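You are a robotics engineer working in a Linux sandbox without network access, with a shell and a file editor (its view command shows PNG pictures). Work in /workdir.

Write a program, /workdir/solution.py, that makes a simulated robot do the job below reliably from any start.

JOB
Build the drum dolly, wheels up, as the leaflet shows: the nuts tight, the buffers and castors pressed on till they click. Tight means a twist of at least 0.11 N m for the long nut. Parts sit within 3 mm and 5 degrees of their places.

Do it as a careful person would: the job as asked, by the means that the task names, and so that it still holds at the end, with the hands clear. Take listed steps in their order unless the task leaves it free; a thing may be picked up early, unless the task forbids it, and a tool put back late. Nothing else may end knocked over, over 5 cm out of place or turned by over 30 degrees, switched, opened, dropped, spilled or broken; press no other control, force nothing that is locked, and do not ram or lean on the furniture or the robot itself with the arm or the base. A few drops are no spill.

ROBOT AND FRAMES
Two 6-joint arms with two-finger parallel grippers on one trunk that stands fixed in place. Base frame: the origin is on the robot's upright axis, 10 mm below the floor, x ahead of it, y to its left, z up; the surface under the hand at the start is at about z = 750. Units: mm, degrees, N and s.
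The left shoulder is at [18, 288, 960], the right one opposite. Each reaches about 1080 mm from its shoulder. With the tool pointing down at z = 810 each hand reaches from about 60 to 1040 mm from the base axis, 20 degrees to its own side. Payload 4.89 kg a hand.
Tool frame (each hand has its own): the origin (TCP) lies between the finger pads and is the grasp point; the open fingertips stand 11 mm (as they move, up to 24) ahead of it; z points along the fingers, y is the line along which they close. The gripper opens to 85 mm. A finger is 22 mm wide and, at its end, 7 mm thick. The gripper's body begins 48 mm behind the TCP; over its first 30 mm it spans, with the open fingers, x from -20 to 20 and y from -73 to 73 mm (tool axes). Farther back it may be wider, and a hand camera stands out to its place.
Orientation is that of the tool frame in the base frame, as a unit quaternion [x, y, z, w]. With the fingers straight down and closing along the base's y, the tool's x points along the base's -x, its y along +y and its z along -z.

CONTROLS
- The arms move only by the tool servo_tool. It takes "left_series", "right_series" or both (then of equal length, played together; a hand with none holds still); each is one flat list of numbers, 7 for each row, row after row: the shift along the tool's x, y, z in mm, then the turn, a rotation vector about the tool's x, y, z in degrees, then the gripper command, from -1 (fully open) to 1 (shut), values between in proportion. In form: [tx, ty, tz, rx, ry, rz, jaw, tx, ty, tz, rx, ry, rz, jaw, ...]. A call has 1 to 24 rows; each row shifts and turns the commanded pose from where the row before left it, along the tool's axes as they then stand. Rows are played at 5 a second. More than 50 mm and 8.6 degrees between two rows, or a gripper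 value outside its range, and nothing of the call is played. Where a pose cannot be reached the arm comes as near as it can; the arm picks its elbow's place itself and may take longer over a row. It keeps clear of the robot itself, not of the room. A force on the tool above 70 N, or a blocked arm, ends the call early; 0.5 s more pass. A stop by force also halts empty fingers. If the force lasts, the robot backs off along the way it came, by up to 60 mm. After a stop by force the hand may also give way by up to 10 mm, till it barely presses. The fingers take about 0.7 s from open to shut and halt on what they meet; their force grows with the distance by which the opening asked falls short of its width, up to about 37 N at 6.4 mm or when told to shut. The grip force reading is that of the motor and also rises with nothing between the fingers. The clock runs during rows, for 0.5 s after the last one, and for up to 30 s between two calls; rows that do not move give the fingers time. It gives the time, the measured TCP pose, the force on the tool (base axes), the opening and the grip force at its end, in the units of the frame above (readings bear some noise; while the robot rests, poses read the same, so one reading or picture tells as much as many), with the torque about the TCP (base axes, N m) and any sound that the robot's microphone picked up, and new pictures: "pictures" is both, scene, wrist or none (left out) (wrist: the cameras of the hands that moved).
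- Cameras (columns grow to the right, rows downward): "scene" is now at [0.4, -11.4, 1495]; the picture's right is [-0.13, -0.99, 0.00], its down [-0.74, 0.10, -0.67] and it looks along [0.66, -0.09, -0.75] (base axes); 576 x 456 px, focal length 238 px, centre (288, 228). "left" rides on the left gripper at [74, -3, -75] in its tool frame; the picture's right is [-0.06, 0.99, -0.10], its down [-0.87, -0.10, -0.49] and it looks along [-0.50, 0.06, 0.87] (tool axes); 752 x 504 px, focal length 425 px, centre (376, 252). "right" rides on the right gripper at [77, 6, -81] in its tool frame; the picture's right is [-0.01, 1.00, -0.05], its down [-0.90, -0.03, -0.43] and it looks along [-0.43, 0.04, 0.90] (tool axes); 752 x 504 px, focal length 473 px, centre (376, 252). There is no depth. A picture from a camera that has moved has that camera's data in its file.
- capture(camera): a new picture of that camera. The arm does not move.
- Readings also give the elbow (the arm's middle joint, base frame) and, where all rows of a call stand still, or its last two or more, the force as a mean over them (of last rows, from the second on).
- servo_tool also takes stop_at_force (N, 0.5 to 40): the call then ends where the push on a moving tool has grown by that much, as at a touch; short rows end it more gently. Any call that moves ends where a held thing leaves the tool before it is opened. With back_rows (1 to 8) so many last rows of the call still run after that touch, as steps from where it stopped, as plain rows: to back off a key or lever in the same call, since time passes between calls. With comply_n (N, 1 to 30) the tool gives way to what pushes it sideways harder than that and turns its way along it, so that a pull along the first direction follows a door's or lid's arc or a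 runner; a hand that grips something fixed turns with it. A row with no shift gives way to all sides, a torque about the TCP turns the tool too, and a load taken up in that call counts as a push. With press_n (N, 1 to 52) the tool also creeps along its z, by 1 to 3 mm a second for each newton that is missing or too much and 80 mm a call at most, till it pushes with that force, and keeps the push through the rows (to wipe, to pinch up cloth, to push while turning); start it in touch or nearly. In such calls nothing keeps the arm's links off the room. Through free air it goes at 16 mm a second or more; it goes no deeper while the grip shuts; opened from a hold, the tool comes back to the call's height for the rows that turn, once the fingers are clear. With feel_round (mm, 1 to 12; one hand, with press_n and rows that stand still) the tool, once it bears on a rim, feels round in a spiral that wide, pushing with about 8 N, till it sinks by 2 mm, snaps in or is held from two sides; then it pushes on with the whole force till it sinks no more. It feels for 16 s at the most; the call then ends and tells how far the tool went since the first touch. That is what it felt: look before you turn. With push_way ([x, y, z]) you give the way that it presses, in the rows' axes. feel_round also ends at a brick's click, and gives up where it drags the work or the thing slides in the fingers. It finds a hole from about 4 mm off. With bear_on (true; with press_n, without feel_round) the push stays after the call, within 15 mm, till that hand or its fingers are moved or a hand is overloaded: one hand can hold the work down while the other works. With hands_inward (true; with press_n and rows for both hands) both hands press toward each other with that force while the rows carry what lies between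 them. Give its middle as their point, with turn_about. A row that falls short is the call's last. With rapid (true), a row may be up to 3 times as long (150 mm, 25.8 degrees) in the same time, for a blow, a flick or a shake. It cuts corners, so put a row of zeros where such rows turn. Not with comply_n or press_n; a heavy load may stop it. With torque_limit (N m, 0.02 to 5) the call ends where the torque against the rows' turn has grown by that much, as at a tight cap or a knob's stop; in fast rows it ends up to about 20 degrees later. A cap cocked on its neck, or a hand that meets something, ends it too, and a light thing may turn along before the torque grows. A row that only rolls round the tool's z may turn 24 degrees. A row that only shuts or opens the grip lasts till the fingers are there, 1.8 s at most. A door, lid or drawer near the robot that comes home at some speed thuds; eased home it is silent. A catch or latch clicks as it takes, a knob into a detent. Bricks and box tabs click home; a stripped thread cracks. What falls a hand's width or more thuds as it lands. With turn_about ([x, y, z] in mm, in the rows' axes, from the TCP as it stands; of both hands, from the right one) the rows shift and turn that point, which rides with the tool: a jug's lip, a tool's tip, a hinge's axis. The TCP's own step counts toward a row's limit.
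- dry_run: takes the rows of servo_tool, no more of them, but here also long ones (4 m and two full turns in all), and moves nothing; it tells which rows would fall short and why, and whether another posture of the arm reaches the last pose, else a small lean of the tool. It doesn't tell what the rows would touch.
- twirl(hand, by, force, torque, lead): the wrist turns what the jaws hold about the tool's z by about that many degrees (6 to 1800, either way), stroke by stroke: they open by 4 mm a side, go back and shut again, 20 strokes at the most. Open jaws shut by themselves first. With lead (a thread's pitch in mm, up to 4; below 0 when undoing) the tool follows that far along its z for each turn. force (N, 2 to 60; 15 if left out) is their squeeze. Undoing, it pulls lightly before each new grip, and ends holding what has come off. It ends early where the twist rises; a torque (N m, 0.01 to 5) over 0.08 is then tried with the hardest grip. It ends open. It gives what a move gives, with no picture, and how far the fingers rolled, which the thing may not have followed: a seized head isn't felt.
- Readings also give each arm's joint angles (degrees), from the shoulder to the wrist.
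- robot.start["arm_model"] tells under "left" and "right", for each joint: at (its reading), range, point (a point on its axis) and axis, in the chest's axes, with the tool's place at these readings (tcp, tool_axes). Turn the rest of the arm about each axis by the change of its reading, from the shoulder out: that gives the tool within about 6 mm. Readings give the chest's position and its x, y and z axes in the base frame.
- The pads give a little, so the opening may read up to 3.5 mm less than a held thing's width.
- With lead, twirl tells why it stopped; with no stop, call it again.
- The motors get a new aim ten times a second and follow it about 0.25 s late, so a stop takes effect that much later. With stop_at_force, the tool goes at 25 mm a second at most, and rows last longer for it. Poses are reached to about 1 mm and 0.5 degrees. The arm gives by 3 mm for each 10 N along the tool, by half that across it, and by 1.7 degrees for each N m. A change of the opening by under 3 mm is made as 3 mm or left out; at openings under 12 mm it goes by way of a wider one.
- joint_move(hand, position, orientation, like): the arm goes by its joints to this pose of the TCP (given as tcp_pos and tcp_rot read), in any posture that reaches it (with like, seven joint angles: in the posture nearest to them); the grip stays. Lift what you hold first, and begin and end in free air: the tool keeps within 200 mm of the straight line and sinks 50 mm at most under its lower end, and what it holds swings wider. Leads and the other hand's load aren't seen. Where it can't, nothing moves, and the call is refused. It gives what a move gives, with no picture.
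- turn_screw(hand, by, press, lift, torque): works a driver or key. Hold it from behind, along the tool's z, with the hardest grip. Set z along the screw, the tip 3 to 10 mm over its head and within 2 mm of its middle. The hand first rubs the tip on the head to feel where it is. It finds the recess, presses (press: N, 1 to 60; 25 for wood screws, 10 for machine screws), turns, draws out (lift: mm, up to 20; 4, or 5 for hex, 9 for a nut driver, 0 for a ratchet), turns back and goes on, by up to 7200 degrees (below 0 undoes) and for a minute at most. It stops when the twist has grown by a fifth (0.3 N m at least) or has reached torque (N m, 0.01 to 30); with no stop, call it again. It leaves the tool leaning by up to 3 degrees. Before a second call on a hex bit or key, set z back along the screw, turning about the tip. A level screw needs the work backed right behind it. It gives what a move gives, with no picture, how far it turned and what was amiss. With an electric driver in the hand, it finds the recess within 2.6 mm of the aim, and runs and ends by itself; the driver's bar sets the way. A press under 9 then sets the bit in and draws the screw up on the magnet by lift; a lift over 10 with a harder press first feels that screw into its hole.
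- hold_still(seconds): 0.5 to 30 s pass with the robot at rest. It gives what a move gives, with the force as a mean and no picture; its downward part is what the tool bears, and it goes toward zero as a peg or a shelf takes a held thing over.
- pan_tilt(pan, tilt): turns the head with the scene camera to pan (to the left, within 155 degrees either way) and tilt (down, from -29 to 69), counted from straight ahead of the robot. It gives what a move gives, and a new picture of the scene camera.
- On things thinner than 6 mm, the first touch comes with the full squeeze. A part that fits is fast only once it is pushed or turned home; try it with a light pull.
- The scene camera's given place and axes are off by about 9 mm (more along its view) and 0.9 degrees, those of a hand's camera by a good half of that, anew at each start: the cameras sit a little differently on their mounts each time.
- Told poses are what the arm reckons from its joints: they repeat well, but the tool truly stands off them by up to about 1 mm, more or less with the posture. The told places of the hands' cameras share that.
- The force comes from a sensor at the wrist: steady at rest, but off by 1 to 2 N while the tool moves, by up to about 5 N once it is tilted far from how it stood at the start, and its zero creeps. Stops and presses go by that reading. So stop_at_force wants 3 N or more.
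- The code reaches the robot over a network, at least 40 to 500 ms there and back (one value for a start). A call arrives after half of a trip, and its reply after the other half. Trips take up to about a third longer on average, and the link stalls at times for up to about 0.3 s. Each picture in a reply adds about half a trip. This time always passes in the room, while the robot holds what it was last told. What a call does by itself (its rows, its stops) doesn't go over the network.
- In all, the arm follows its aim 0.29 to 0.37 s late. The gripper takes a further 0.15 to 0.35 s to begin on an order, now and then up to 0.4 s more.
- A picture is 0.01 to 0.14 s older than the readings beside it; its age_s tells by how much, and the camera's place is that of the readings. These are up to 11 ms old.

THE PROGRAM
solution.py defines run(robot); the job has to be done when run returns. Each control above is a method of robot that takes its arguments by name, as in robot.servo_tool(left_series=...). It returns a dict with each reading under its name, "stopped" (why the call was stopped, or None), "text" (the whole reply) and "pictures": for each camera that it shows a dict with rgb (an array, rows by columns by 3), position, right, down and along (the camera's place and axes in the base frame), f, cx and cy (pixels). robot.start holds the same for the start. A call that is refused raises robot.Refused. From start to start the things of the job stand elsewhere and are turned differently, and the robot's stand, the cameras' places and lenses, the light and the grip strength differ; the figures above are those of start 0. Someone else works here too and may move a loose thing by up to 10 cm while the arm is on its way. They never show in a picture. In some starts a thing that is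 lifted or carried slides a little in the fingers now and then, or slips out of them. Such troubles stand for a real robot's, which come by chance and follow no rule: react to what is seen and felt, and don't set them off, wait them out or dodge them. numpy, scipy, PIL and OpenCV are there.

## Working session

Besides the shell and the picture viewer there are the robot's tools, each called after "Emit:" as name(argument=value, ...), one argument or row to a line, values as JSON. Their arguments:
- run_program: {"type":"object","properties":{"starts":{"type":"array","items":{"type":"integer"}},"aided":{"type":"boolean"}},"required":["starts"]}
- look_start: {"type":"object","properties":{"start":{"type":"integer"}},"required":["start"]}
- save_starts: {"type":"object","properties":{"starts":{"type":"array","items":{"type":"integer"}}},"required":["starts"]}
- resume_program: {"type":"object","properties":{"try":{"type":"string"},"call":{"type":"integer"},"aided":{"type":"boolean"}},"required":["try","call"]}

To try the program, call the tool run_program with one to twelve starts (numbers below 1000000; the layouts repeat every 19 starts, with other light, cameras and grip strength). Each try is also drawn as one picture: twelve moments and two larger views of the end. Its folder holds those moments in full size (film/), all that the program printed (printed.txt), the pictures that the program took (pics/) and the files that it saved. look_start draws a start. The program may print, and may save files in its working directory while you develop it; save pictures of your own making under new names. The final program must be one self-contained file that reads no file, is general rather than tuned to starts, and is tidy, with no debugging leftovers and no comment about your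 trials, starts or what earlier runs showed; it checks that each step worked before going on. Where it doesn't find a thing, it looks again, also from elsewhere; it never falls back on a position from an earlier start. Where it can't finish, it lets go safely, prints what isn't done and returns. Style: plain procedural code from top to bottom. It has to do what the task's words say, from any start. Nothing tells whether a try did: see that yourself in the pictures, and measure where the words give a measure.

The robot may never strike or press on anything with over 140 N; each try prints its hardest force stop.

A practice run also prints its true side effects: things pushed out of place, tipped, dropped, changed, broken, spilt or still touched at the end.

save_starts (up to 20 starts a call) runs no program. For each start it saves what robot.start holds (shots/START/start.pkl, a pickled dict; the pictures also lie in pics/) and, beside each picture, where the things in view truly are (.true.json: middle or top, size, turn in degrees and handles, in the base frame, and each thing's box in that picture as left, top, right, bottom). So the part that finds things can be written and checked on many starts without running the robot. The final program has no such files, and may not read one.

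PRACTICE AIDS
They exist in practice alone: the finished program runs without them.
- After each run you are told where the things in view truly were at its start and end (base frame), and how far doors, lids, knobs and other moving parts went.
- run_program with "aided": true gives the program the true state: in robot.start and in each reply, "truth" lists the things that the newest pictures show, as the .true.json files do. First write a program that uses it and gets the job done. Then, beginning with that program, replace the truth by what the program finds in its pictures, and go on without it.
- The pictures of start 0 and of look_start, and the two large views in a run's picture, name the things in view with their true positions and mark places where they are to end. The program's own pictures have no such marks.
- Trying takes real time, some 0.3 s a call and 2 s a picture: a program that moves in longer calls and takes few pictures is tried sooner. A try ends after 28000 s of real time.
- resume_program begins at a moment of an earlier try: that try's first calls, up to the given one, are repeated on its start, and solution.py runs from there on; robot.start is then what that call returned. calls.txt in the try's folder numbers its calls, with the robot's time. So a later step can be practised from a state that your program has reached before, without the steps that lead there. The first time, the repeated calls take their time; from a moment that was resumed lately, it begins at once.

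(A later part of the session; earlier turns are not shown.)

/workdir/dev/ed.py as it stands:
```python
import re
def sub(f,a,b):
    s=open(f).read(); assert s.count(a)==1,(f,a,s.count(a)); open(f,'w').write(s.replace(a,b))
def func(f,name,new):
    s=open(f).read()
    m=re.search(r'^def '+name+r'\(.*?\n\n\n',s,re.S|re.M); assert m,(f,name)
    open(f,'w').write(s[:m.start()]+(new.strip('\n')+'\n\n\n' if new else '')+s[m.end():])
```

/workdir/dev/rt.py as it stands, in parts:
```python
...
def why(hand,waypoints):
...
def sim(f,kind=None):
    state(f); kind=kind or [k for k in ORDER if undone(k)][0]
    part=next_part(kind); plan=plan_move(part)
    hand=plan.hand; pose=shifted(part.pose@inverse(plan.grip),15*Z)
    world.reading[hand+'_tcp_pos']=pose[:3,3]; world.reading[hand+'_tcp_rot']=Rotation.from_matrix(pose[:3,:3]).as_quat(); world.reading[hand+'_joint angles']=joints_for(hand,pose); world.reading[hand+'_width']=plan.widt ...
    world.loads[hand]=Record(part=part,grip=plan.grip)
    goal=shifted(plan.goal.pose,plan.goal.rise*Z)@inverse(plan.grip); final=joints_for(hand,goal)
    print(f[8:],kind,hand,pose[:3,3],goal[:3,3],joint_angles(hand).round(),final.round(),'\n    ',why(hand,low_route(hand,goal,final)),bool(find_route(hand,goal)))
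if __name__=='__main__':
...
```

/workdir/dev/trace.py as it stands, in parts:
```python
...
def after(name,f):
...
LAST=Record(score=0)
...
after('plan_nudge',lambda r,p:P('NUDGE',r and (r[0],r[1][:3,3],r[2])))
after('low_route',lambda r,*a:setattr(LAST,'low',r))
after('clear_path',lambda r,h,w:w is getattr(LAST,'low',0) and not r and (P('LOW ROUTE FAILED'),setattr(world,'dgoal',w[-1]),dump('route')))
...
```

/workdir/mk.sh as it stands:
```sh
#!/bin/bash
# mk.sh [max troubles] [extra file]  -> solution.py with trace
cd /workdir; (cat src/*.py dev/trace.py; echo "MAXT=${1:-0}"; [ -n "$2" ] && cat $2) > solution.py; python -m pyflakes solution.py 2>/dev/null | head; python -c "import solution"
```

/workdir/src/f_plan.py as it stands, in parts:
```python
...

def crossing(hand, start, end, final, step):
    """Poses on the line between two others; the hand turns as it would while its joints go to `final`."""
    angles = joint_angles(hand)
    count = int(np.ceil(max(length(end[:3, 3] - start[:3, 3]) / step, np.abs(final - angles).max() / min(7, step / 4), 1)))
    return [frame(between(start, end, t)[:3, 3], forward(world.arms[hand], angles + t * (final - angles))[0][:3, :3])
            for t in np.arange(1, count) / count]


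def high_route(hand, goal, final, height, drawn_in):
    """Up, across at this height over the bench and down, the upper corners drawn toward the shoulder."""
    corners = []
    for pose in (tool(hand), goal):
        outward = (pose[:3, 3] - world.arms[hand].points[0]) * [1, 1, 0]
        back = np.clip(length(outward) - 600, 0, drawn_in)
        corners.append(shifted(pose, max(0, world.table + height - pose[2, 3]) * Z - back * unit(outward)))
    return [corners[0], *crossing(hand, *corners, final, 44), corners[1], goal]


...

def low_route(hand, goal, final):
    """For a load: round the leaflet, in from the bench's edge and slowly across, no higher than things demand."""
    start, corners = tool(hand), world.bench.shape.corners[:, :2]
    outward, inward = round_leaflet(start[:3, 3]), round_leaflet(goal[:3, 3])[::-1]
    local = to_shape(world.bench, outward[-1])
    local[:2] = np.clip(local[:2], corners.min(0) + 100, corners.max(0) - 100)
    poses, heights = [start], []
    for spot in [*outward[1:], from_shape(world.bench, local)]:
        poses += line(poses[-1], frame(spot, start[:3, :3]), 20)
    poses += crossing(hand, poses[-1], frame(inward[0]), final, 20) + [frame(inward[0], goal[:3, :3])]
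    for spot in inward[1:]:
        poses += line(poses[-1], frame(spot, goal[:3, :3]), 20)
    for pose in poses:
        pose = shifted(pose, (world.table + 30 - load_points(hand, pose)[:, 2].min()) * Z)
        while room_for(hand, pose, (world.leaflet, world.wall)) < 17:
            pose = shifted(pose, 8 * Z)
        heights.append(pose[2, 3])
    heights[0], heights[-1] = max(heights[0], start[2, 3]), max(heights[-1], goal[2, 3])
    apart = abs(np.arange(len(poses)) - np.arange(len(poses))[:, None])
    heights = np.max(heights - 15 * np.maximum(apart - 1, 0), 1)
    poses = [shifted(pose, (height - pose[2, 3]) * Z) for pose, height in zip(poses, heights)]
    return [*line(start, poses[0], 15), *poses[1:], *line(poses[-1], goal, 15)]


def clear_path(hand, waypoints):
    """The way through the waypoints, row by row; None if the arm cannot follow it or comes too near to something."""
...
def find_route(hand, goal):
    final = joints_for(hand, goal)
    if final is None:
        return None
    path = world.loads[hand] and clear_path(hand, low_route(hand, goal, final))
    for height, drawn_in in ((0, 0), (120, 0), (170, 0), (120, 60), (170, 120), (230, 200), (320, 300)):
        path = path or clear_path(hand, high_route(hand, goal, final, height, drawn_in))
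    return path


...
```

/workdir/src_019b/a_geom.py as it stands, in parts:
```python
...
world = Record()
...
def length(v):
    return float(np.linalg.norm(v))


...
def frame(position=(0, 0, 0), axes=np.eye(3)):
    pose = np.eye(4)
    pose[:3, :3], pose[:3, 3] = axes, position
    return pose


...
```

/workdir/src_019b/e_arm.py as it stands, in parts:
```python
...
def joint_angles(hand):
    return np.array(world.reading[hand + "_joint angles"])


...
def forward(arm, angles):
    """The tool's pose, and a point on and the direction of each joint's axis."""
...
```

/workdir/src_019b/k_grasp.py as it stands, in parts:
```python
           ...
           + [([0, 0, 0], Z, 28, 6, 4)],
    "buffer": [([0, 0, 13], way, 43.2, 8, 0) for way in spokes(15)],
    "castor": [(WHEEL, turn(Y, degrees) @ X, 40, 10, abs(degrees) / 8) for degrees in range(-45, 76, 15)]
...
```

```bash
cd /workdir && cat > /tmp/e4.py <<'EOF'
import sys; sys.path.insert(0,'/workdir/dev')
from ed import *
F='/workdir/src/f_plan.py'
func(F,'crossing','''
def crossing(hand, start, end, final, step, bow):
    """Poses between two spots, bowed toward the robot; the hand turns as it would while its joints go to `final`."""
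    angles = joint_angles(hand)
    count = int(np.ceil(max((length(end - start) + bow) / step, np.abs(final - angles).max() / min(7, step / 4), 1)))
    return [frame(start + t * (end - start) - bow * np.sin(np.pi * t) * X,
                  forward(world.arms[hand], angles + t * (final - angles))[0][:3, :3])
            for t in np.arange(1, count) / count]
''')
sub(F,'*crossing(hand, *corners, final, 44)','*crossing(hand, corners[0][:3, 3], corners[1][:3, 3], final, 44, drawn_in / 3)')
sub(F,'def low_route(hand, goal, final):','def low_route(hand, goal, final, bow):')
sub(F,'crossing(hand, poses[-1], frame(inward[0]), final, 20)','crossing(hand, poses[-1][:3, 3], inward[0], final, 20, bow)')
sub(F,'(world.leaflet, world.wall)) < 17:','(world.leaflet, world.wall)) < 19 + bow / 10:')
sub(F,'''    path = world.loads[hand] and clear_path(hand, low_route(hand, goal, final))
''','''    path = None
    for bow in (0, 30, 70, 120) if world.loads[hand] else ():
        path = path or clear_path(hand, low_route(hand, goal, final, bow))
''')
sub('/workdir/dev/rt.py',"why(hand,low_route(hand,goal,final))","[why(hand,low_route(hand,goal,final,b)) for b in (0,30,70,120)]")
sub('/workdir/dev/trace.py',"after('low_route',lambda r,*a:setattr(LAST,'low',r))","after('low_route',lambda r,*a:setattr(LAST,'low',r if a[-1]>100 else 0))")
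EOF
python /tmp/e4.py; cd dev; export OMP_NUM_THREADS=1 OPENBLAS_NUM_THREADS=1; python rt.py 020 | cut -c1-200
```

```text
020_start10/w0305_ins.pkl nut right [ 815.98 -290.47  786.39] [506.   126.62 846.68] [-3. 67.  0. 35. 73. 81. 16.] [ 55.  49.   0.  99. 186. 141.  45.] 
     ['ok', 'ok', 'ok', 'ok'] True
020_start14/w0660_ins.pkl castor right [1007.44 -307.01  776.7 ] [ 753.54 -331.64  797.68] [  1.  76.   0.  24. 113.  98.  32.] [  0.  46.   0.  76. 112. 101. 136.] 
     ['room 3/32 12.5<13.4 leaflet', 'room 3/32 12.5<13.4 leaflet', 'room 3/32 12.5<13.4 leaflet', 'room 3/33 12.5<13.4 leaflet'] True
020_start15/w0394_ins.pkl buffer right [ 559.74 -418.67  782.05] [671.59 107.05 832.24] [-15.  23.   0. 124. 147.  90.  42.] [ 31.  52.   0.  61. 112.  90.  17.] 
     ['ok', 'ok', 'ok', 'ok'] True
020_start17/w0337_ins.pkl nut left [813.13 349.16 777.95] [801.92 382.   799.34] [ -5.  49.   0.  75. 124.  90. 157.] [ -7.  46.   0.  78. 123.  90.  -7.] 
     ['room 5/38 12.4<15.0 leaflet', 'room 5/38 12.4<15.0 leaflet', 'room 5/38 12.3<15.0 leaflet', 'ok'] True
020_start18/w0366_ins.pkl nut left [947.28 253.85 789.92] [742.   266.   811.04] [  2.  72.   0.  26.  98.  90. -42.] [  2.  40.   0.  87. 127.  90. -58.] 
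     ['ok', 'ok', 'ok', 'ok'] True
020_start2/w0797_ins.pkl castor right [ 844.99 -296.89  792.37] [540.68 -21.41 877.7 ] [  5.  73.   0.  24.  73. 111. 123.] [ 10.  29.   0. 104. 117.  45.  48.] 
     ['room 4/28 10.2<10.7 leaflet', 'room 4/29 10.2<10.7 leaflet', 'room 4/31 10.2<10.7 leaflet', 'room 6/35 11.2<13.1 leaflet'] True
020_start2/w0886_ins.pkl castor right [ 834.42 -263.91  785.63] [719.91 172.45 878.78] [  0.  50.   0.  95. 183.  86.  -5.] [  45.   63.    0.   58.  153.  139. -131.] 
     ['room 8/31 12.5<15.0 leaflet', 'ok', 'ok', 'ok'] True
020_start3/w0715_ins.pkl castor right [ 783.07 -567.25  778.28] [ 765.61 -115.44  876.23] [-33.  71.   0.  36.  56.  54.  25.] [ 19.  70.   0.  17.  58. 109. 150.] 
     ['room 17/36 12.8<15.0 wall', 'room 20/38 11.9<15.0 leaflet', 'ok', 'IK 35/40 at [ 765.61 -115.44  912.67] after [ 18.  65.   0.  21.  56. 107. 145.]'] True
020_start3/w0790_ins.pkl castor right [ 782.18 -561.93  782.15] [ 763.21 -101.78  870.72] [-30.  58.   0.  57.  86.  64.  40.] [ 27.  73.   0.  20.  55. 135. 138.] 
     ['room 15/33 14.1<15.0 leaflet', 'ok', 'ok', 'ok'] True
020_start8/w0534_ins.pkl buffer right [ 921.97 -303.45  783.47] [710.21 139.46 833.17] [ -1.  65.   0.  42. 107.  90. -32.] [ 32.  60.   0.  45. 104.  90.  31.] 
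     ['room 4/33 6.6<7.1 leaflet', 'ok', 'ok', 'ok'] True
020_start8/w0636_ins.pkl castor right [ 583.02 -375.4   782.05] [795.83 121.34 880.19] [  2.  42.   0.  89.  93. 116. -28.] [ 39.  72.   0.  28. 108. 137.  79.] 
     ['ok', 'ok', 'ok', 'ok'] True
[[-170.  -95.    0.    2.  -66. -170. -175.]
 [ 170.  112.    0.  164.  273.  170.  175.]]
```

```bash
cd /workdir && sed -i 's/"buffer": \[(\[0, 0, 13\], way, 43.2, 8, 0)/"buffer": [([0, 0, 12], way, 43.2, 9, 0)/' src/k_grasp.py && grep -n '"buffer": \[(\[' src/k_grasp.py && ./mk.sh 7
```

```text
14:    "buffer": [([0, 0, 12], way, 43.2, 9, 0) for way in spokes(15)],
```

Emit:
run_program(
  starts=[12,16,19,20,22,23,24,25,26,28,31,32],
  aided=true,
)

```text
start 12: the program ran to its end; ended at 2143 s after 829 calls; force stops 0; side effects: none; picture: runs/021_start12/film.png
truly, at the start (base frame, mm): dolly pan middle [740.0, 59.0, 777.0], turned -110.0 degrees; dolly leg middle [622.0, 397.0, 759.0], turned 76.0 degrees; dolly leg middle [681.0, 244.0, 759.0], turned -170.0 degrees; thick washer middle [814.0, 356.0, 766.0], turned -92.0 degrees; dolly leg middle [714.0, 348.0, 759.0], turned 14.0 degrees; thick washer middle [816.0, 299.0, 766.0], turned 90.0 degrees; dolly leg middle [721.0, 417.0, 759.0], turned -12.0 degrees; thick washer middle [807.0, 245.0, 766.0], turned -101.0 degrees; long nut middle [598.0, -268.0, 755.0], turned -75.0 degrees; swivel castor middle [912.0, -238.0, 760.0], turned 29.0 degrees; round buffer middle [974.0, 282.0, 757.0], turned 137.0 degrees; long nut middle [638.0, -178.0, 755.0], turned 90.0 degrees; swivel castor middle [898.0, -314.0, 760.0], turned -117.0 degrees; round buffer middle [872.0, 195.0, 757.0], turned 54.0 degrees; long nut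 middle [747.0, -266.0, 755.0], turned 64.0 degrees; swivel castor middle [742.0, -180.0, 760.0], turned -124.0 degrees
truly, at the end (base frame, mm): dolly pan middle [741.0, 61.0, 777.0], turned -110.0 degrees; dolly leg middle [817.0, 96.0, 787.0], turned 25.0 degrees; thick washer middle [710.0, 127.0, 793.0], turned -91.0 degrees; dolly leg middle [666.0, 25.0, 787.0], turned -155.0 degrees; thick washer middle [674.0, 29.0, 793.0], turned -98.0 degrees; dolly leg middle [777.0, -15.0, 787.0], turned -65.0 degrees; thick washer middle [808.0, 92.0, 793.0], turned 82.0 degrees; dolly leg middle [705.0, 136.0, 787.0], turned 115.0 degrees; thick washer middle [772.0, -6.0, 793.0], turned -119.0 degrees; long nut middle [709.0, 128.0, 809.0], turned 176.0 degrees; swivel castor middle [861.0, 116.0, 817.0], turned 25.0 degrees; round buffer middle [623.0, 104.0, 786.0], turned 149.0 degrees; long nut middle [807.0, 92.0, 809.0], turned 175.0 degrees; swivel castor middle [798.0, -59.0, 817.0], turned -65.0 degrees; round buffer middle [698.0, -56.0, 786.0], turned 34.0 degrees; long nut middle [772.0, -6.0, 809.0], turned -154.0 degrees
                                                                                                                                                                                                                                                                                                                                                                                                                                                                                                                                                                                                                                                                                                                                                                                                                                                                                                                                                                                                                                                                                                                                                                                                                                                                                      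                                                                                                                                                                                                                                                                                                                                                                                                                                                                                                                                                                                                                                                                                                                                                                                                                                                                                                                                                                                                                                                                                                                                                                                                                                                                         
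#829 t2143 END troubles 1 real 2811

start 16: the program ran to its end; ended at 2674 s after 1025 calls; force stops 0; side effects: none; picture: runs/021_start16/film.png
truly, at the start (base frame, mm): dolly pan middle [724.0, -37.0, 771.0], turned -86.0 degrees; dolly leg middle [645.0, 138.0, 753.0], turned 3.0 degrees; thick washer middle [743.0, 358.0, 758.0], turned 94.0 degrees; dolly leg middle [638.0, 209.0, 753.0], turned -164.0 degrees; thick washer middle [748.0, 296.0, 758.0], turned 94.0 degrees; dolly leg middle [819.0, 312.0, 753.0], turned 114.0 degrees; thick washer middle [753.0, 234.0, 758.0], turned 94.0 degrees; dolly leg middle [646.0, 319.0, 753.0], turned 10.0 degrees; thick washer middle [757.0, 172.0, 758.0], turned 94.0 degrees; long nut middle [944.0, 241.0, 749.0], turned -24.0 degrees; swivel castor middle [964.0, -314.0, 754.0], turned 146.0 degrees; round buffer middle [750.0, -232.0, 751.0], turned 166.0 degrees; long nut middle [902.0, 370.0, 749.0], turned -172.0 degrees; swivel castor middle [678.0, -473.0, 754.0], turned 115.0 degrees; round buffer middle [776.0, -448.0, 751.0], turned -130.0 degrees; long nut middle [592.0, 367.0, 749.0], turned -155.0 degrees
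truly, at the end (base frame, mm): dolly pan middle [723.0, -35.0, 771.0], turned -86.0 degrees; dolly leg middle [787.0, -90.0, 781.0], turned -41.0 degrees; thick washer middle [668.0, 13.0, 787.0], turned 83.0 degrees; dolly leg middle [670.0, -99.0, 781.0], turned -130.0 degrees; thick washer middle [676.0, -92.0, 787.0], turned 93.0 degrees; dolly leg middle [661.0, 18.0, 781.0], turned 140.0 degrees; thick washer middle [772.0, 20.0, 787.0], turned 95.0 degrees; dolly leg middle [778.0, 28.0, 781.0], turned 49.0 degrees; thick washer middle [780.0, -84.0, 787.0], turned 85.0 degrees; long nut middle [675.0, -92.0, 803.0], turned 4.0 degrees; swivel castor middle [825.0, -122.0, 811.0], turned -41.0 degrees; round buffer middle [733.0, -161.0, 780.0], turned -164.0 degrees; long nut middle [667.0, 13.0, 803.0], turned -85.0 degrees; swivel castor middle [623.0, 51.0, 811.0], turned 139.0 degrees; round buffer middle [598.0, -45.0, 780.0], turned -96.0 degrees; long nut middle [771.0, 21.0, 803.0], turned -56.0 degrees
                                                                                                                                                                                                                                                                                                                                                                                                                                                                                                                                                                                                                                                                                                                                                                                                                                                                                                                                                                                                                                                                                                                                                                                                                                                                                                                                                                                                                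                                                                                                                                                                                                                                                                                                                                                                                                                                                                                                                                                                                                                                                                                                                                                                                                                                                                                                                                                                                                                                                                                                                                              
#1025 t2674 END troubles 4 real 3673

start 19: the program ran to its end; ended at 2534 s after 789 calls; force stops 0; side effects: none; picture: runs/021_start19/film.png
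truly, at the start (base frame, mm): dolly pan middle [683.0, -110.0, 779.0], turned -88.0 degrees; dolly leg middle [599.0, 101.0, 761.0], turned -73.0 degrees; thick washer middle [739.0, 267.0, 768.0], turned -87.0 degrees; dolly leg middle [896.0, 219.0, 761.0], turned -7.0 degrees; thick washer middle [742.0, 206.0, 768.0], turned 97.0 degrees; dolly leg middle [570.0, 302.0, 761.0], turned -10.0 degrees; thick washer middle [743.0, 146.0, 768.0], turned -89.0 degrees; dolly leg middle [588.0, 248.0, 761.0], turned -4.0 degrees; thick washer middle [747.0, 86.0, 768.0], turned 87.0 degrees; long nut middle [701.0, -434.0, 758.0], turned 113.0 degrees; swivel castor middle [699.0, -521.0, 762.0], turned -171.0 degrees; round buffer middle [813.0, 39.0, 760.0], turned -177.0 degrees; long nut middle [669.0, 175.0, 758.0], turned 163.0 degrees; swivel castor middle [945.0, -393.0, 762.0], turned 106.0 degrees; round buffer middle [840.0, 157.0, 760.0], turned 30.0 degrees; long nut middle [972.0, -517.0, 758.0], turned 31.0 degrees
truly, at the end (base frame, mm): dolly pan middle [684.0, -110.0, 779.0], turned -88.0 degrees; dolly leg middle [739.0, -53.0, 788.0], turned 47.0 degrees; dolly leg middle [627.0, -57.0, 788.0], turned 137.0 degrees; dolly leg middle [630.0, -168.0, 788.0], turned -133.0 degrees; dolly leg middle [742.0, -164.0, 788.0], turned -43.0 degrees; thick washer middle [735.0, -158.0, 794.0], turned 73.0 degrees; long nut middle [735.0, -158.0, 809.0], turned -125.0 degrees; swivel castor middle [593.0, -25.0, 816.0], turned 136.0 degrees; round buffer middle [688.0, -229.0, 787.0], turned -173.0 degrees; swivel castor middle [775.0, -197.0, 816.0], turned -44.0 degrees; round buffer middle [565.0, -114.0, 787.0], turned 35.0 degrees; swivel castor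 middle [771.0, -19.0, 816.0], turned 46.0 degrees; round buffer middle [680.0, 8.0, 787.0], turned 39.0 degrees; swivel castor middle [598.0, -203.0, 816.0], turned -132.0 degrees; round buffer middle [802.0, -106.0, 787.0], turned -143.0 degrees; folded blue shorts middle [551.0, 529.0, 773.0], turned -89.0 degrees
                                                                                                                                                                                                                                                                                                                                                                                                                                                                                                                                                                                                                                                                                                                                                                                                                                                                                                                                                                                                                                                                                                                                                                                                                                                                                                                                                                                                                                                                                                                                                                                                                                                                                                                                                                                                                                                                                                                                                                                                                                                                                                                                                                 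                                                                                                                                                                                                                                                                                                                                                                                              
#789 t2534 END troubles 0 real 3581

start 20: the program ran to its end; ended at 2393 s after 926 calls; force stops 0; side effects: none; picture: runs/021_start20/film.png
truly, at the start (base frame, mm): dolly pan middle [638.0, -22.0, 769.0], turned -92.0 degrees; dolly leg middle [603.0, 172.0, 751.0], turned 5.0 degrees; thick washer middle [701.0, 361.0, 758.0], turned -87.0 degrees; dolly leg middle [601.0, 333.0, 751.0], turned 66.0 degrees; thick washer middle [705.0, 302.0, 758.0], turned 76.0 degrees; dolly leg middle [888.0, 420.0, 751.0], turned -96.0 degrees; thick washer middle [707.0, 250.0, 758.0], turned -82.0 degrees; dolly leg middle [505.0, 341.0, 751.0], turned -104.0 degrees; thick washer middle [715.0, 194.0, 758.0], turned 89.0 degrees; long nut middle [925.0, 311.0, 747.0], turned -169.0 degrees; swivel castor middle [924.0, -253.0, 752.0], turned -79.0 degrees; round buffer middle [528.0, -253.0, 749.0], turned 174.0 degrees; long nut middle [508.0, 177.0, 747.0], turned 24.0 degrees; swivel castor middle [645.0, -398.0, 752.0], turned -154.0 degrees; round buffer middle [929.0, -423.0, 749.0], turned 159.0 degrees; long nut middle [637.0, 244.0, 747.0], turned 28.0 degrees
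truly, at the end (base frame, mm): dolly pan middle [639.0, -23.0, 769.0], turned -92.0 degrees; dolly leg middle [694.0, -82.0, 779.0], turned -47.0 degrees; thick washer middle [590.0, 31.0, 784.0], turned -76.0 degrees; dolly leg middle [699.0, 32.0, 779.0], turned 43.0 degrees; thick washer middle [586.0, -72.0, 784.0], turned 80.0 degrees; dolly leg middle [584.0, 37.0, 779.0], turned 133.0 degrees; thick washer middle [692.0, 26.0, 784.0], turned -68.0 degrees; dolly leg middle [580.0, -77.0, 779.0], turned -137.0 degrees; long nut middle [590.0, 30.0, 800.0], turned 118.0 degrees; swivel castor middle [727.0, -118.0, 807.0], turned -46.0 degrees; round buffer middle [761.0, -28.0, 777.0], turned -159.0 degrees; long nut middle [687.0, -76.0, 800.0], turned -62.0 degrees; swivel castor middle [734.0, 65.0, 807.0], turned 43.0 degrees; round buffer middle [516.0, -17.0, 777.0], turned -144.0 degrees; long nut middle [692.0, 26.0, 800.0], turned -71.0 degrees; swivel castor middle [544.0, -110.0, 807.0], turned -137.0 degrees
                                                                                                                                                                                                                                                                                                                                                                                                                                                                                                                                                                                                                                                                                                                                                                                                                                                                                                                                                                                                                                                                                                                                                                                                                                                                                                                                                                                                         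                                                                                                                                                                                                                                                                                                                                                                                                                                                                                                                                                                                                                                                                                                                                                                                                                                                                                                                                                                                                                                                                                                                                                      
#926 t2393 END troubles 3 real 3463

start 22: the program ran to its end; ended at 2471 s after 931 calls; force stops 0; side effects: none; picture: runs/021_start22/film.png
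truly, at the start (base frame, mm): dolly pan middle [652.0, -49.0, 770.0], turned -79.0 degrees; dolly leg middle [498.0, 165.0, 752.0], turned -90.0 degrees; thick washer middle [693.0, 278.0, 760.0], turned -43.0 degrees; dolly leg middle [596.0, 133.0, 752.0], turned -146.0 degrees; thick washer middle [709.0, 230.0, 760.0], turned 102.0 degrees; dolly leg middle [601.0, 256.0, 752.0], turned 170.0 degrees; thick washer middle [726.0, 179.0, 760.0], turned -64.0 degrees; dolly leg middle [589.0, 324.0, 752.0], turned -8.0 degrees; thick washer middle [745.0, 127.0, 760.0], turned -69.0 degrees; long nut middle [576.0, -297.0, 749.0], turned 27.0 degrees; swivel castor middle [826.0, -378.0, 753.0], turned -84.0 degrees; round buffer middle [562.0, -535.0, 751.0], turned 87.0 degrees; long nut middle [808.0, 125.0, 749.0], turned -92.0 degrees; swivel castor middle [653.0, -451.0, 753.0], turned -114.0 degrees; round buffer middle [862.0, -487.0, 751.0], turned -41.0 degrees; long nut middle [804.0, 264.0, 749.0], turned -99.0 degrees
truly, at the end (base frame, mm): dolly pan middle [651.0, -48.0, 770.0], turned -79.0 degrees; dolly leg middle [717.0, -93.0, 780.0], turned -34.0 degrees; dolly leg middle [607.0, -113.0, 780.0], turned -124.0 degrees; dolly leg middle [586.0, -4.0, 780.0], turned 146.0 degrees; thick washer middle [710.0, -88.0, 785.0], turned -69.0 degrees; dolly leg middle [696.0, 17.0, 780.0], turned 56.0 degrees; long nut middle [691.0, 10.0, 800.0], turned 109.0 degrees; swivel castor middle [548.0, 22.0, 808.0], turned 146.0 degrees; round buffer middle [629.0, 69.0, 778.0], turned 98.0 degrees; long nut middle [593.0, -9.0, 800.0], turned -71.0 degrees; swivel castor middle [581.0, -152.0, 808.0], turned -123.0 degrees; round buffer middle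 [534.0, -71.0, 778.0], turned -28.0 degrees; long nut middle [710.0, -88.0, 800.0], turned 109.0 degrees; swivel castor middle [722.0, 56.0, 808.0], turned 56.0 degrees; round buffer middle [674.0, -165.0, 778.0], turned -47.0 degrees; long nut middle [612.0, -107.0, 800.0], turned -50.0 degrees
                                                                                                                                                                                                                                                                                                                                                                                                                                                                                                                                                                                                                                                                                                                                                                                                                                                                                                                                                                                                                                                                                                                                                                                                                                                                                                                                                                                                                                                                                                                                                                                                                                                                                                                                                                                                                                                                                                                                                                                                                                                                                                                                                                                      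                                                                                                                                                                                                                                                                                                                                                                         
#931 t2471 END troubles 3 real 3456

start 23: the program ran to its end; ended at 2216 s after 890 calls; force stops 0; side effects: none; picture: runs/021_start23/film.png
truly, at the start (base frame, mm): dolly pan middle [652.0, -50.0, 770.0], turned -105.0 degrees; dolly leg middle [553.0, 155.0, 752.0], turned -138.0 degrees; thick washer middle [680.0, 318.0, 760.0], turned 113.0 degrees; dolly leg middle [924.0, 368.0, 752.0], turned -104.0 degrees; thick washer middle [703.0, 259.0, 760.0], turned -66.0 degrees; dolly leg middle [522.0, 281.0, 752.0], turned 178.0 degrees; thick washer middle [730.0, 205.0, 760.0], turned -66.0 degrees; dolly leg middle [536.0, 363.0, 752.0], turned 11.0 degrees; thick washer middle [758.0, 150.0, 760.0], turned -62.0 degrees; long nut middle [809.0, 254.0, 749.0], turned -121.0 degrees; swivel castor middle [583.0, -352.0, 754.0], turned 154.0 degrees; round buffer middle [697.0, -456.0, 751.0], turned 6.0 degrees; long nut middle [783.0, 315.0, 749.0], turned -57.0 degrees; swivel castor middle [746.0, -292.0, 754.0], turned -2.0 degrees; round buffer middle [564.0, -273.0, 751.0], turned 101.0 degrees; long nut middle [623.0, 155.0, 749.0], turned 96.0 degrees
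truly, at the end (base frame, mm): dolly pan middle [652.0, -49.0, 770.0], turned -105.0 degrees; dolly leg middle [581.0, -88.0, 780.0], turned -151.0 degrees; dolly leg middle [693.0, -120.0, 780.0], turned -61.0 degrees; dolly leg middle [613.0, 21.0, 780.0], turned 120.0 degrees; thick washer middle [590.0, -84.0, 786.0], turned -68.0 degrees; dolly leg middle [723.0, -9.0, 780.0], turned 29.0 degrees; long nut middle [617.0, 14.0, 801.0], turned -133.0 degrees; swivel castor middle [765.0, 15.0, 809.0], turned 29.0 degrees; round buffer middle [535.0, -17.0, 779.0], turned 17.0 degrees; long nut middle [590.0, -84.0, 801.0], turned 46.0 degrees; swivel castor middle [539.0, -112.0, 809.0], turned -151.0 degrees; round buffer middle [685.0, 69.0, 779.0], turned 179.0 degrees; long nut middle [688.0, -111.0, 801.0], turned 47.0 degrees; swivel castor middle [716.0, -162.0, 809.0], turned -60.0 degrees; round buffer middle [620.0, -166.0, 779.0], turned -83.0 degrees; long nut middle [715.0, -13.0, 801.0], turned 60.0 degrees
                                                                                                                                                                                                                                                                                                                                                                                                                                                                                                                                                                                                                                                                                                                                                                                                                                                                                                                                                                                                                                                                                                                                                                                                                                                                                                                                                                                                           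                                                                                                                                                                                                                                                                                                                                                                                                                                                                                                                                                                                                                                                                                                                                                                                                                                                                                                                                                                                                                                                                                                                                                    
#890 t2216 END troubles 2 real 2974

start 24: the program ran to its end; ended at 1976 s after 710 calls; force stops 0; side effects: none; picture: runs/021_start24/film.png
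truly, at the start (base frame, mm): dolly pan middle [646.0, 92.0, 774.0], turned -80.0 degrees; dolly leg middle [639.0, 266.0, 757.0], turned 4.0 degrees; thick washer middle [726.0, 445.0, 763.0], turned 93.0 degrees; dolly leg middle [602.0, 372.0, 757.0], turned 163.0 degrees; thick washer middle [731.0, 390.0, 763.0], turned -84.0 degrees; dolly leg middle [743.0, 517.0, 757.0], turned 176.0 degrees; thick washer middle [736.0, 333.0, 763.0], turned 96.0 degrees; dolly leg middle [620.0, 444.0, 757.0], turned -3.0 degrees; thick washer middle [738.0, 275.0, 763.0], turned 73.0 degrees; long nut middle [800.0, 396.0, 753.0], turned -42.0 degrees; swivel castor middle [699.0, -225.0, 758.0], turned -147.0 degrees; round buffer middle [849.0, -229.0, 755.0], turned 96.0 degrees; long nut middle [834.0, 329.0, 753.0], turned -126.0 degrees; swivel castor middle [682.0, -114.0, 758.0], turned 12.0 degrees; round buffer middle [525.0, -315.0, 755.0], turned -19.0 degrees; long nut middle [863.0, 385.0, 753.0], turned -149.0 degrees
truly, at the end (base frame, mm): dolly pan middle [646.0, 93.0, 774.0], turned -80.0 degrees; dolly leg middle [711.0, 47.0, 784.0], turned -35.0 degrees; thick washer middle [589.0, 134.0, 789.0], turned 88.0 degrees; dolly leg middle [601.0, 28.0, 784.0], turned -125.0 degrees; thick washer middle [605.0, 35.0, 789.0], turned -89.0 degrees; dolly leg middle [581.0, 138.0, 784.0], turned 145.0 degrees; thick washer middle [686.0, 150.0, 789.0], turned 95.0 degrees; dolly leg middle [692.0, 158.0, 784.0], turned 55.0 degrees; thick washer middle [704.0, 52.0, 789.0], turned 63.0 degrees; long nut middle [588.0, 134.0, 805.0], turned -17.0 degrees; swivel castor middle [574.0, -10.0, 812.0], turned -125.0 degrees; round buffer middle [528.0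, 73.0, 783.0], turned 74.0 degrees; long nut middle [605.0, 35.0, 805.0], turned 161.0 degrees; swivel castor middle [543.0, 165.0, 812.0], turned 144.0 degrees; round buffer middle [763.0, 113.0, 783.0], turned 19.0 degrees; long nut middle [686.0, 150.0, 805.0], turned -171.0 degrees
                                                                                                                                                                                                                                                                                                                                                                                                                                                                                                                                                                                                                                                                                                                                                                                                                                                                                                                                                                                                                                                                                                                                                                                                                                                                                                                                                                                                                                                                                                                                                                                                                                                                                                                                                                                                                                                                                                                                                                                                                                                                                                                                                                                                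                                                                                                                                                                                                                                                                                                                                                               
#710 t1976 END troubles 0 real 2944

start 25: the program ran to its end; ended at 2201 s after 765 calls; force stops 0; side effects: none; picture: runs/021_start25/film.png
truly, at the start (base frame, mm): dolly pan middle [721.0, -35.0, 773.0], turned -81.0 degrees; dolly leg middle [624.0, 143.0, 754.0], turned 11.0 degrees; thick washer middle [796.0, 322.0, 759.0], turned -102.0 degrees; dolly leg middle [645.0, 209.0, 754.0], turned -12.0 degrees; thick washer middle [805.0, 273.0, 759.0], turned -85.0 degrees; dolly leg middle [703.0, 270.0, 754.0], turned -162.0 degrees; thick washer middle [808.0, 214.0, 759.0], turned -62.0 degrees; dolly leg middle [875.0, 195.0, 754.0], turned -90.0 degrees; thick washer middle [809.0, 163.0, 759.0], turned -79.0 degrees; long nut middle [980.0, 252.0, 750.0], turned -55.0 degrees; swivel castor middle [830.0, -443.0, 755.0], turned 144.0 degrees; round buffer middle [713.0, -345.0, 752.0], turned -87.0 degrees; long nut middle [972.0, 312.0, 750.0], turned -97.0 degrees; swivel castor middle [728.0, -256.0, 755.0], turned 92.0 degrees; round buffer middle [620.0, -408.0, 752.0], turned 94.0 degrees; long nut middle [938.0, 188.0, 750.0], turned -110.0 degrees
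truly, at the end (base frame, mm): dolly pan middle [720.0, -34.0, 773.0], turned -81.0 degrees; dolly leg middle [790.0, -85.0, 784.0], turned -36.0 degrees; thick washer middle [659.0, 10.0, 789.0], turned -117.0 degrees; dolly leg middle [771.0, 34.0, 784.0], turned 53.0 degrees; thick washer middle [676.0, -96.0, 789.0], turned -91.0 degrees; dolly leg middle [671.0, -103.0, 784.0], turned -126.0 degrees; thick washer middle [766.0, 27.0, 789.0], turned -76.0 degrees; dolly leg middle [652.0, 16.0, 784.0], turned 144.0 degrees; thick washer middle [781.0, -79.0, 789.0], turned -85.0 degrees; long nut middle [676.0, -96.0, 806.0], turned 34.0 degrees; swivel castor middle [831.0, -115.0, 814.0], turned -36.0 degrees; round buffer middle [700.0, 93.0, 782.0], turned -75.0 degrees; long nut middle [659.0, 10.0, 806.0], turned 2.0 degrees; swivel castor middle [611.0, 45.0, 814.0], turned 145.0 degrees; round buffer middle [848.0, -14.0, 782.0], turned 161.0 degrees; long nut middle [782.0, -79.0, 806.0], turned 37.0 degrees
                                                                                                                                                                                                                                                                                                                                                                                                                                                                                                                                                                                                                                                                                                                                                                                                                                                                                                                                                                                                                                                                                                                                                                                                                                                                                                                                                                                                              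                                                                                                                                                                                                                                                                                                                                                                                                                                                                                                                                                                                                                                                                                                                                                                                                                                                                                                                                                                                                                                                                                                                                                 
#765 t2201 END troubles 0 real 3209

start 26: the program ran to its end; ended at 2065 s after 736 calls; force stops 1, the hardest at 70 N; side effects: none; picture: runs/021_start26/film.png
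truly, at the start (base frame, mm): dolly pan middle [641.0, -109.0, 780.0], turned -81.0 degrees; dolly leg middle [592.0, 79.0, 761.0], turned 1.0 degrees; dolly leg middle [594.0, 153.0, 761.0], turned -176.0 degrees; thick washer middle [736.0, 201.0, 767.0], turned 89.0 degrees; dolly leg middle [550.0, 207.0, 761.0], turned 7.0 degrees; thick washer middle [735.0, 141.0, 767.0], turned 88.0 degrees; dolly leg middle [547.0, 296.0, 761.0], turned 23.0 degrees; thick washer middle [735.0, 84.0, 767.0], turned -96.0 degrees; long nut middle [841.0, 218.0, 758.0], turned -170.0 degrees; swivel castor middle [506.0, -366.0, 763.0], turned -110.0 degrees; round buffer middle [620.0, -319.0, 760.0], turned 139.0 degrees; swivel castor middle [811.0, -503.0, 762.0], turned 71.0 degrees; round buffer middle [555.0, -459.0, 760.0], turned 46.0 degrees; long nut middle [797.0, 142.0, 758.0], turned 7.0 degrees; swivel castor middle [658.0, -511.0, 763.0], turned 112.0 degrees; round buffer middle [663.0, 245.0, 760.0], turned 37.0 degrees
truly, at the end (base frame, mm): dolly pan middle [642.0, -108.0, 780.0], turned -81.0 degrees; dolly leg middle [692.0, -41.0, 790.0], turned 54.0 degrees; thick washer middle [584.0, -65.0, 795.0], turned -93.0 degrees; dolly leg middle [594.0, -175.0, 790.0], turned -126.0 degrees; thick washer middle [686.0, -50.0, 795.0], turned 81.0 degrees; dolly leg middle [709.0, -157.0, 790.0], turned -36.0 degrees; thick washer middle [600.0, -167.0, 795.0], turned 80.0 degrees; dolly leg middle [577.0, -60.0, 790.0], turned 144.0 degrees; thick washer middle [702.0, -151.0, 795.0], turned -103.0 degrees; long nut middle [599.0, -167.0, 811.0], turned 54.0 degrees; swivel castor middle [537.0, -31.0, 819.0], turned 145.0 degrees; round buffer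 middle [765.0, -89.0, 788.0], turned 179.0 degrees; long nut middle [686.0, -49.0, 811.0], turned -6.0 degrees; swivel castor middle [749.0, -186.0, 819.0], turned -36.0 degrees; round buffer middle [624.0, 14.0, 788.0], turned 85.0 degrees; long nut middle [702.0, -151.0, 811.0], turned 83.0 degrees
                                                                                                                                                                                                                                                                                                                                                                                                                                                                                                                                                                                                                                                                                                                                                                                                                                                                                                                                                                                                                                                                                                                                                                                                                                                                                                                                                                                                                                                                                                                                                                                                                                                                                                                                                                                                                                                                                                                                                                                                                                                                                                                                                                                 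                                                                                                                                                                                                                                                                                                                                                                              
#736 t2065 END troubles 0 real 2857

start 28: the program ran to its end; ended at 2810 s after 1175 calls; force stops 0; side effects: none; picture: runs/021_start28/film.png
truly, at the start (base frame, mm): dolly pan middle [632.0, 60.0, 763.0], turned -72.0 degrees; dolly leg middle [564.0, 275.0, 744.0], turned 2.0 degrees; thick washer middle [715.0, 432.0, 750.0], turned 95.0 degrees; dolly leg middle [578.0, 322.0, 744.0], turned 178.0 degrees; thick washer middle [725.0, 375.0, 750.0], turned 115.0 degrees; dolly leg middle [614.0, 373.0, 744.0], turned -6.0 degrees; thick washer middle [742.0, 320.0, 750.0], turned 103.0 degrees; dolly leg middle [490.0, 454.0, 744.0], turned -86.0 degrees; thick washer middle [751.0, 261.0, 750.0], turned -82.0 degrees; long nut middle [827.0, 426.0, 740.0], turned -126.0 degrees; swivel castor middle [906.0, -308.0, 745.0], turned 52.0 degrees; round buffer middle [576.0, 472.0, 742.0], turned -71.0 degrees; long nut middle [576.0, -321.0, 740.0], turned 18.0 degrees; swivel castor middle [655.0, -327.0, 745.0], turned -41.0 degrees; round buffer middle [571.0, -189.0, 742.0], turned -149.0 degrees; long nut middle [920.0, 344.0, 740.0], turned -132.0 degrees
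truly, at the end (base frame, mm): dolly pan middle [632.0, 61.0, 763.0], turned -72.0 degrees; dolly leg middle [710.0, 22.0, 774.0], turned -27.0 degrees; dolly leg middle [593.0, -16.0, 774.0], turned -117.0 degrees; thick washer middle [598.0, -8.0, 780.0], turned 88.0 degrees; dolly leg middle [554.0, 100.0, 774.0], turned 154.0 degrees; dolly leg middle [672.0, 139.0, 774.0], turned 63.0 degrees; thick washer middle [701.0, 26.0, 780.0], turned -110.0 degrees; long nut middle [701.0, 26.0, 796.0], turned 72.0 degrees; swivel castor middle [508.0, 123.0, 805.0], turned 153.0 degrees; round buffer middle [673.0, -63.0, 772.0], turned -54.0 degrees; long nut middle [667.0, 130.0, 796.0], turned -168.0 degrees; swivel castor middle [570.0, -62.0, 805.0], turned -117.0 degrees; round buffer middle [591.0, 186.0, 772.0], turned -100.0 degrees; long nut middle [563.0, 96.0, 796.0], turned 12.0 degrees; swivel castor middle [608.0, -132.0, 745.0], turned 109.0 degrees; round buffer middle [507.0, 20.0, 772.0], turned 42.0 degrees
                                                                                                                                                                                                                                                                                                                                                                                                                                                                                                                                                                                                                                                                                                                                                                                                                                                                                                                                                                                                                                                                                                                                                                                                                                                                                                                                                                                                           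                                                                                                                                                                                                                                                                                                                                                                                                                                                                                                                                                                                                                                                                                                                                                                                                                                                                                                                                                                                                                                                                                                                                                   
#1175 t2810 END troubles 8 real 3390

start 31: the program ran to its end; ended at 2338 s after 969 calls; force stops 0; side effects: none; picture: runs/021_start31/film.png
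truly, at the start (base frame, mm): dolly pan middle [740.0, 59.0, 777.0], turned -110.0 degrees; dolly leg middle [622.0, 397.0, 759.0], turned 76.0 degrees; thick washer middle [820.0, 408.0, 766.0], turned -85.0 degrees; dolly leg middle [681.0, 244.0, 759.0], turned -170.0 degrees; thick washer middle [814.0, 356.0, 766.0], turned -92.0 degrees; dolly leg middle [714.0, 348.0, 759.0], turned 14.0 degrees; thick washer middle [816.0, 299.0, 766.0], turned 90.0 degrees; dolly leg middle [721.0, 417.0, 759.0], turned -12.0 degrees; thick washer middle [807.0, 245.0, 766.0], turned -101.0 degrees; long nut middle [598.0, -268.0, 755.0], turned -75.0 degrees; swivel castor middle [912.0, -238.0, 760.0], turned 29.0 degrees; round buffer middle [974.0, 282.0, 757.0], turned 137.0 degrees; long nut middle [638.0, -178.0, 755.0], turned 90.0 degrees; swivel castor middle [898.0, -314.0, 760.0], turned -117.0 degrees; round buffer middle [872.0, 195.0, 757.0], turned 54.0 degrees; long nut middle [747.0, -266.0, 755.0], turned 64.0 degrees
truly, at the end (base frame, mm): dolly pan middle [740.0, 60.0, 777.0], turned -110.0 degrees; dolly leg middle [815.0, 95.0, 787.0], turned 25.0 degrees; thick washer middle [709.0, 127.0, 793.0], turned -90.0 degrees; dolly leg middle [666.0, 25.0, 787.0], turned -154.0 degrees; dolly leg middle [775.0, -15.0, 787.0], turned -65.0 degrees; thick washer middle [806.0, 92.0, 793.0], turned 83.0 degrees; dolly leg middle [705.0, 135.0, 787.0], turned 115.0 degrees; long nut middle [807.0, 92.0, 809.0], turned 175.0 degrees; swivel castor middle [621.0, 4.0, 817.0], turned -154.0 degrees; round buffer middle [622.0, 103.0, 786.0], turned 147.0 degrees; long nut middle [709.0, 127.0, 809.0], turned 176.0 degrees; swivel castor middle [860.0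, 116.0, 817.0], turned 25.0 degrees; round buffer middle [697.0, -57.0, 786.0], turned 35.0 degrees; long nut middle [771.0, -6.0, 809.0], turned -164.0 degrees; swivel castor middle [685.0, 180.0, 817.0], turned 115.0 degrees; round buffer middle [782.0, 178.0, 786.0], turned 170.0 degrees
                                                                                                                                                                                                                                                                                                                                                                                                                                                                                                                                                                                                                                                                                                                                                                                                                                                                                                                                                                                                                                                                                                                                                                                                                                                                                                                                                                                                                                                                                                                                                                                                                                                                                                                                                                                                                                                                                                                                                                                                                                                                                                                                                                                           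                                                                                                                                                                                                                                                                                                                                                                    
#969 t2338 END troubles 3 real 2999

start 32: the program ran to its end; ended at 2266 s after 731 calls; force stops 0; side effects: none; picture: runs/021_start32/film.png
truly, at the start (base frame, mm): dolly pan middle [697.0, 63.0, 766.0], turned -81.0 degrees; dolly leg middle [576.0, 259.0, 748.0], turned -172.0 degrees; thick washer middle [726.0, 445.0, 754.0], turned 97.0 degrees; dolly leg middle [622.0, 320.0, 748.0], turned 15.0 degrees; thick washer middle [733.0, 391.0, 754.0], turned 97.0 degrees; dolly leg middle [617.0, 385.0, 748.0], turned 3.0 degrees; thick washer middle [740.0, 337.0, 754.0], turned 97.0 degrees; dolly leg middle [627.0, 447.0, 748.0], turned 16.0 degrees; thick washer middle [747.0, 283.0, 754.0], turned 97.0 degrees; long nut middle [937.0, 435.0, 750.0], turned 91.0 degrees; swivel castor middle [829.0, -368.0, 749.0], turned 55.0 degrees; round buffer middle [649.0, -154.0, 747.0], turned 125.0 degrees; long nut middle [815.0, 268.0, 745.0], turned -142.0 degrees; swivel castor middle [740.0, -184.0, 749.0], turned 96.0 degrees; round buffer middle [580.0, -245.0, 747.0], turned -170.0 degrees; long nut middle [865.0, 372.0, 745.0], turned -91.0 degrees
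truly, at the end (base frame, mm): dolly pan middle [697.0, 63.0, 766.0], turned -81.0 degrees; dolly leg middle [651.0, -1.0, 776.0], turned -126.0 degrees; thick washer middle [640.0, 104.0, 781.0], turned 92.0 degrees; dolly leg middle [761.0, 15.0, 776.0], turned -37.0 degrees; thick washer middle [656.0, 6.0, 781.0], turned 91.0 degrees; dolly leg middle [744.0, 126.0, 776.0], turned 54.0 degrees; thick washer middle [739.0, 120.0, 781.0], turned 92.0 degrees; dolly leg middle [634.0, 109.0, 776.0], turned 144.0 degrees; thick washer middle [754.0, 21.0, 781.0], turned 90.0 degrees; long nut middle [739.0, 119.0, 796.0], turned 154.0 degrees; swivel castor middle [623.0, -38.0, 804.0], turned -126.0 degrees; round buffer middle [679.0, 181.0, 774.0], turned 167.0 degrees; long nut middle [754.0, 21.0, 796.0], turned 124.0 degrees; swivel castor middle [772.0, 164.0, 804.0], turned 55.0 degrees; round buffer middle [815.0, 81.0, 774.0], turned -132.0 degrees; long nut middle [640.0, 105.0, 796.0], turned -110.0 degrees
                                                                                                                                                                                                                                                                                                                                                                                                                                                                                                                                                                                                                                                                                                                                                                                                                                                                                                                                                                                                                                                                                                                                                                                                                                                                                                                                                                                                                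                                                                                                                                                                                                                                                                                                                                                                                                                                                                                                                                                                                                                                                                                                                                                                                                                                                                                                                                                                                                                                                                                                                                               
#731 t2266 END troubles 0 real 3175
```

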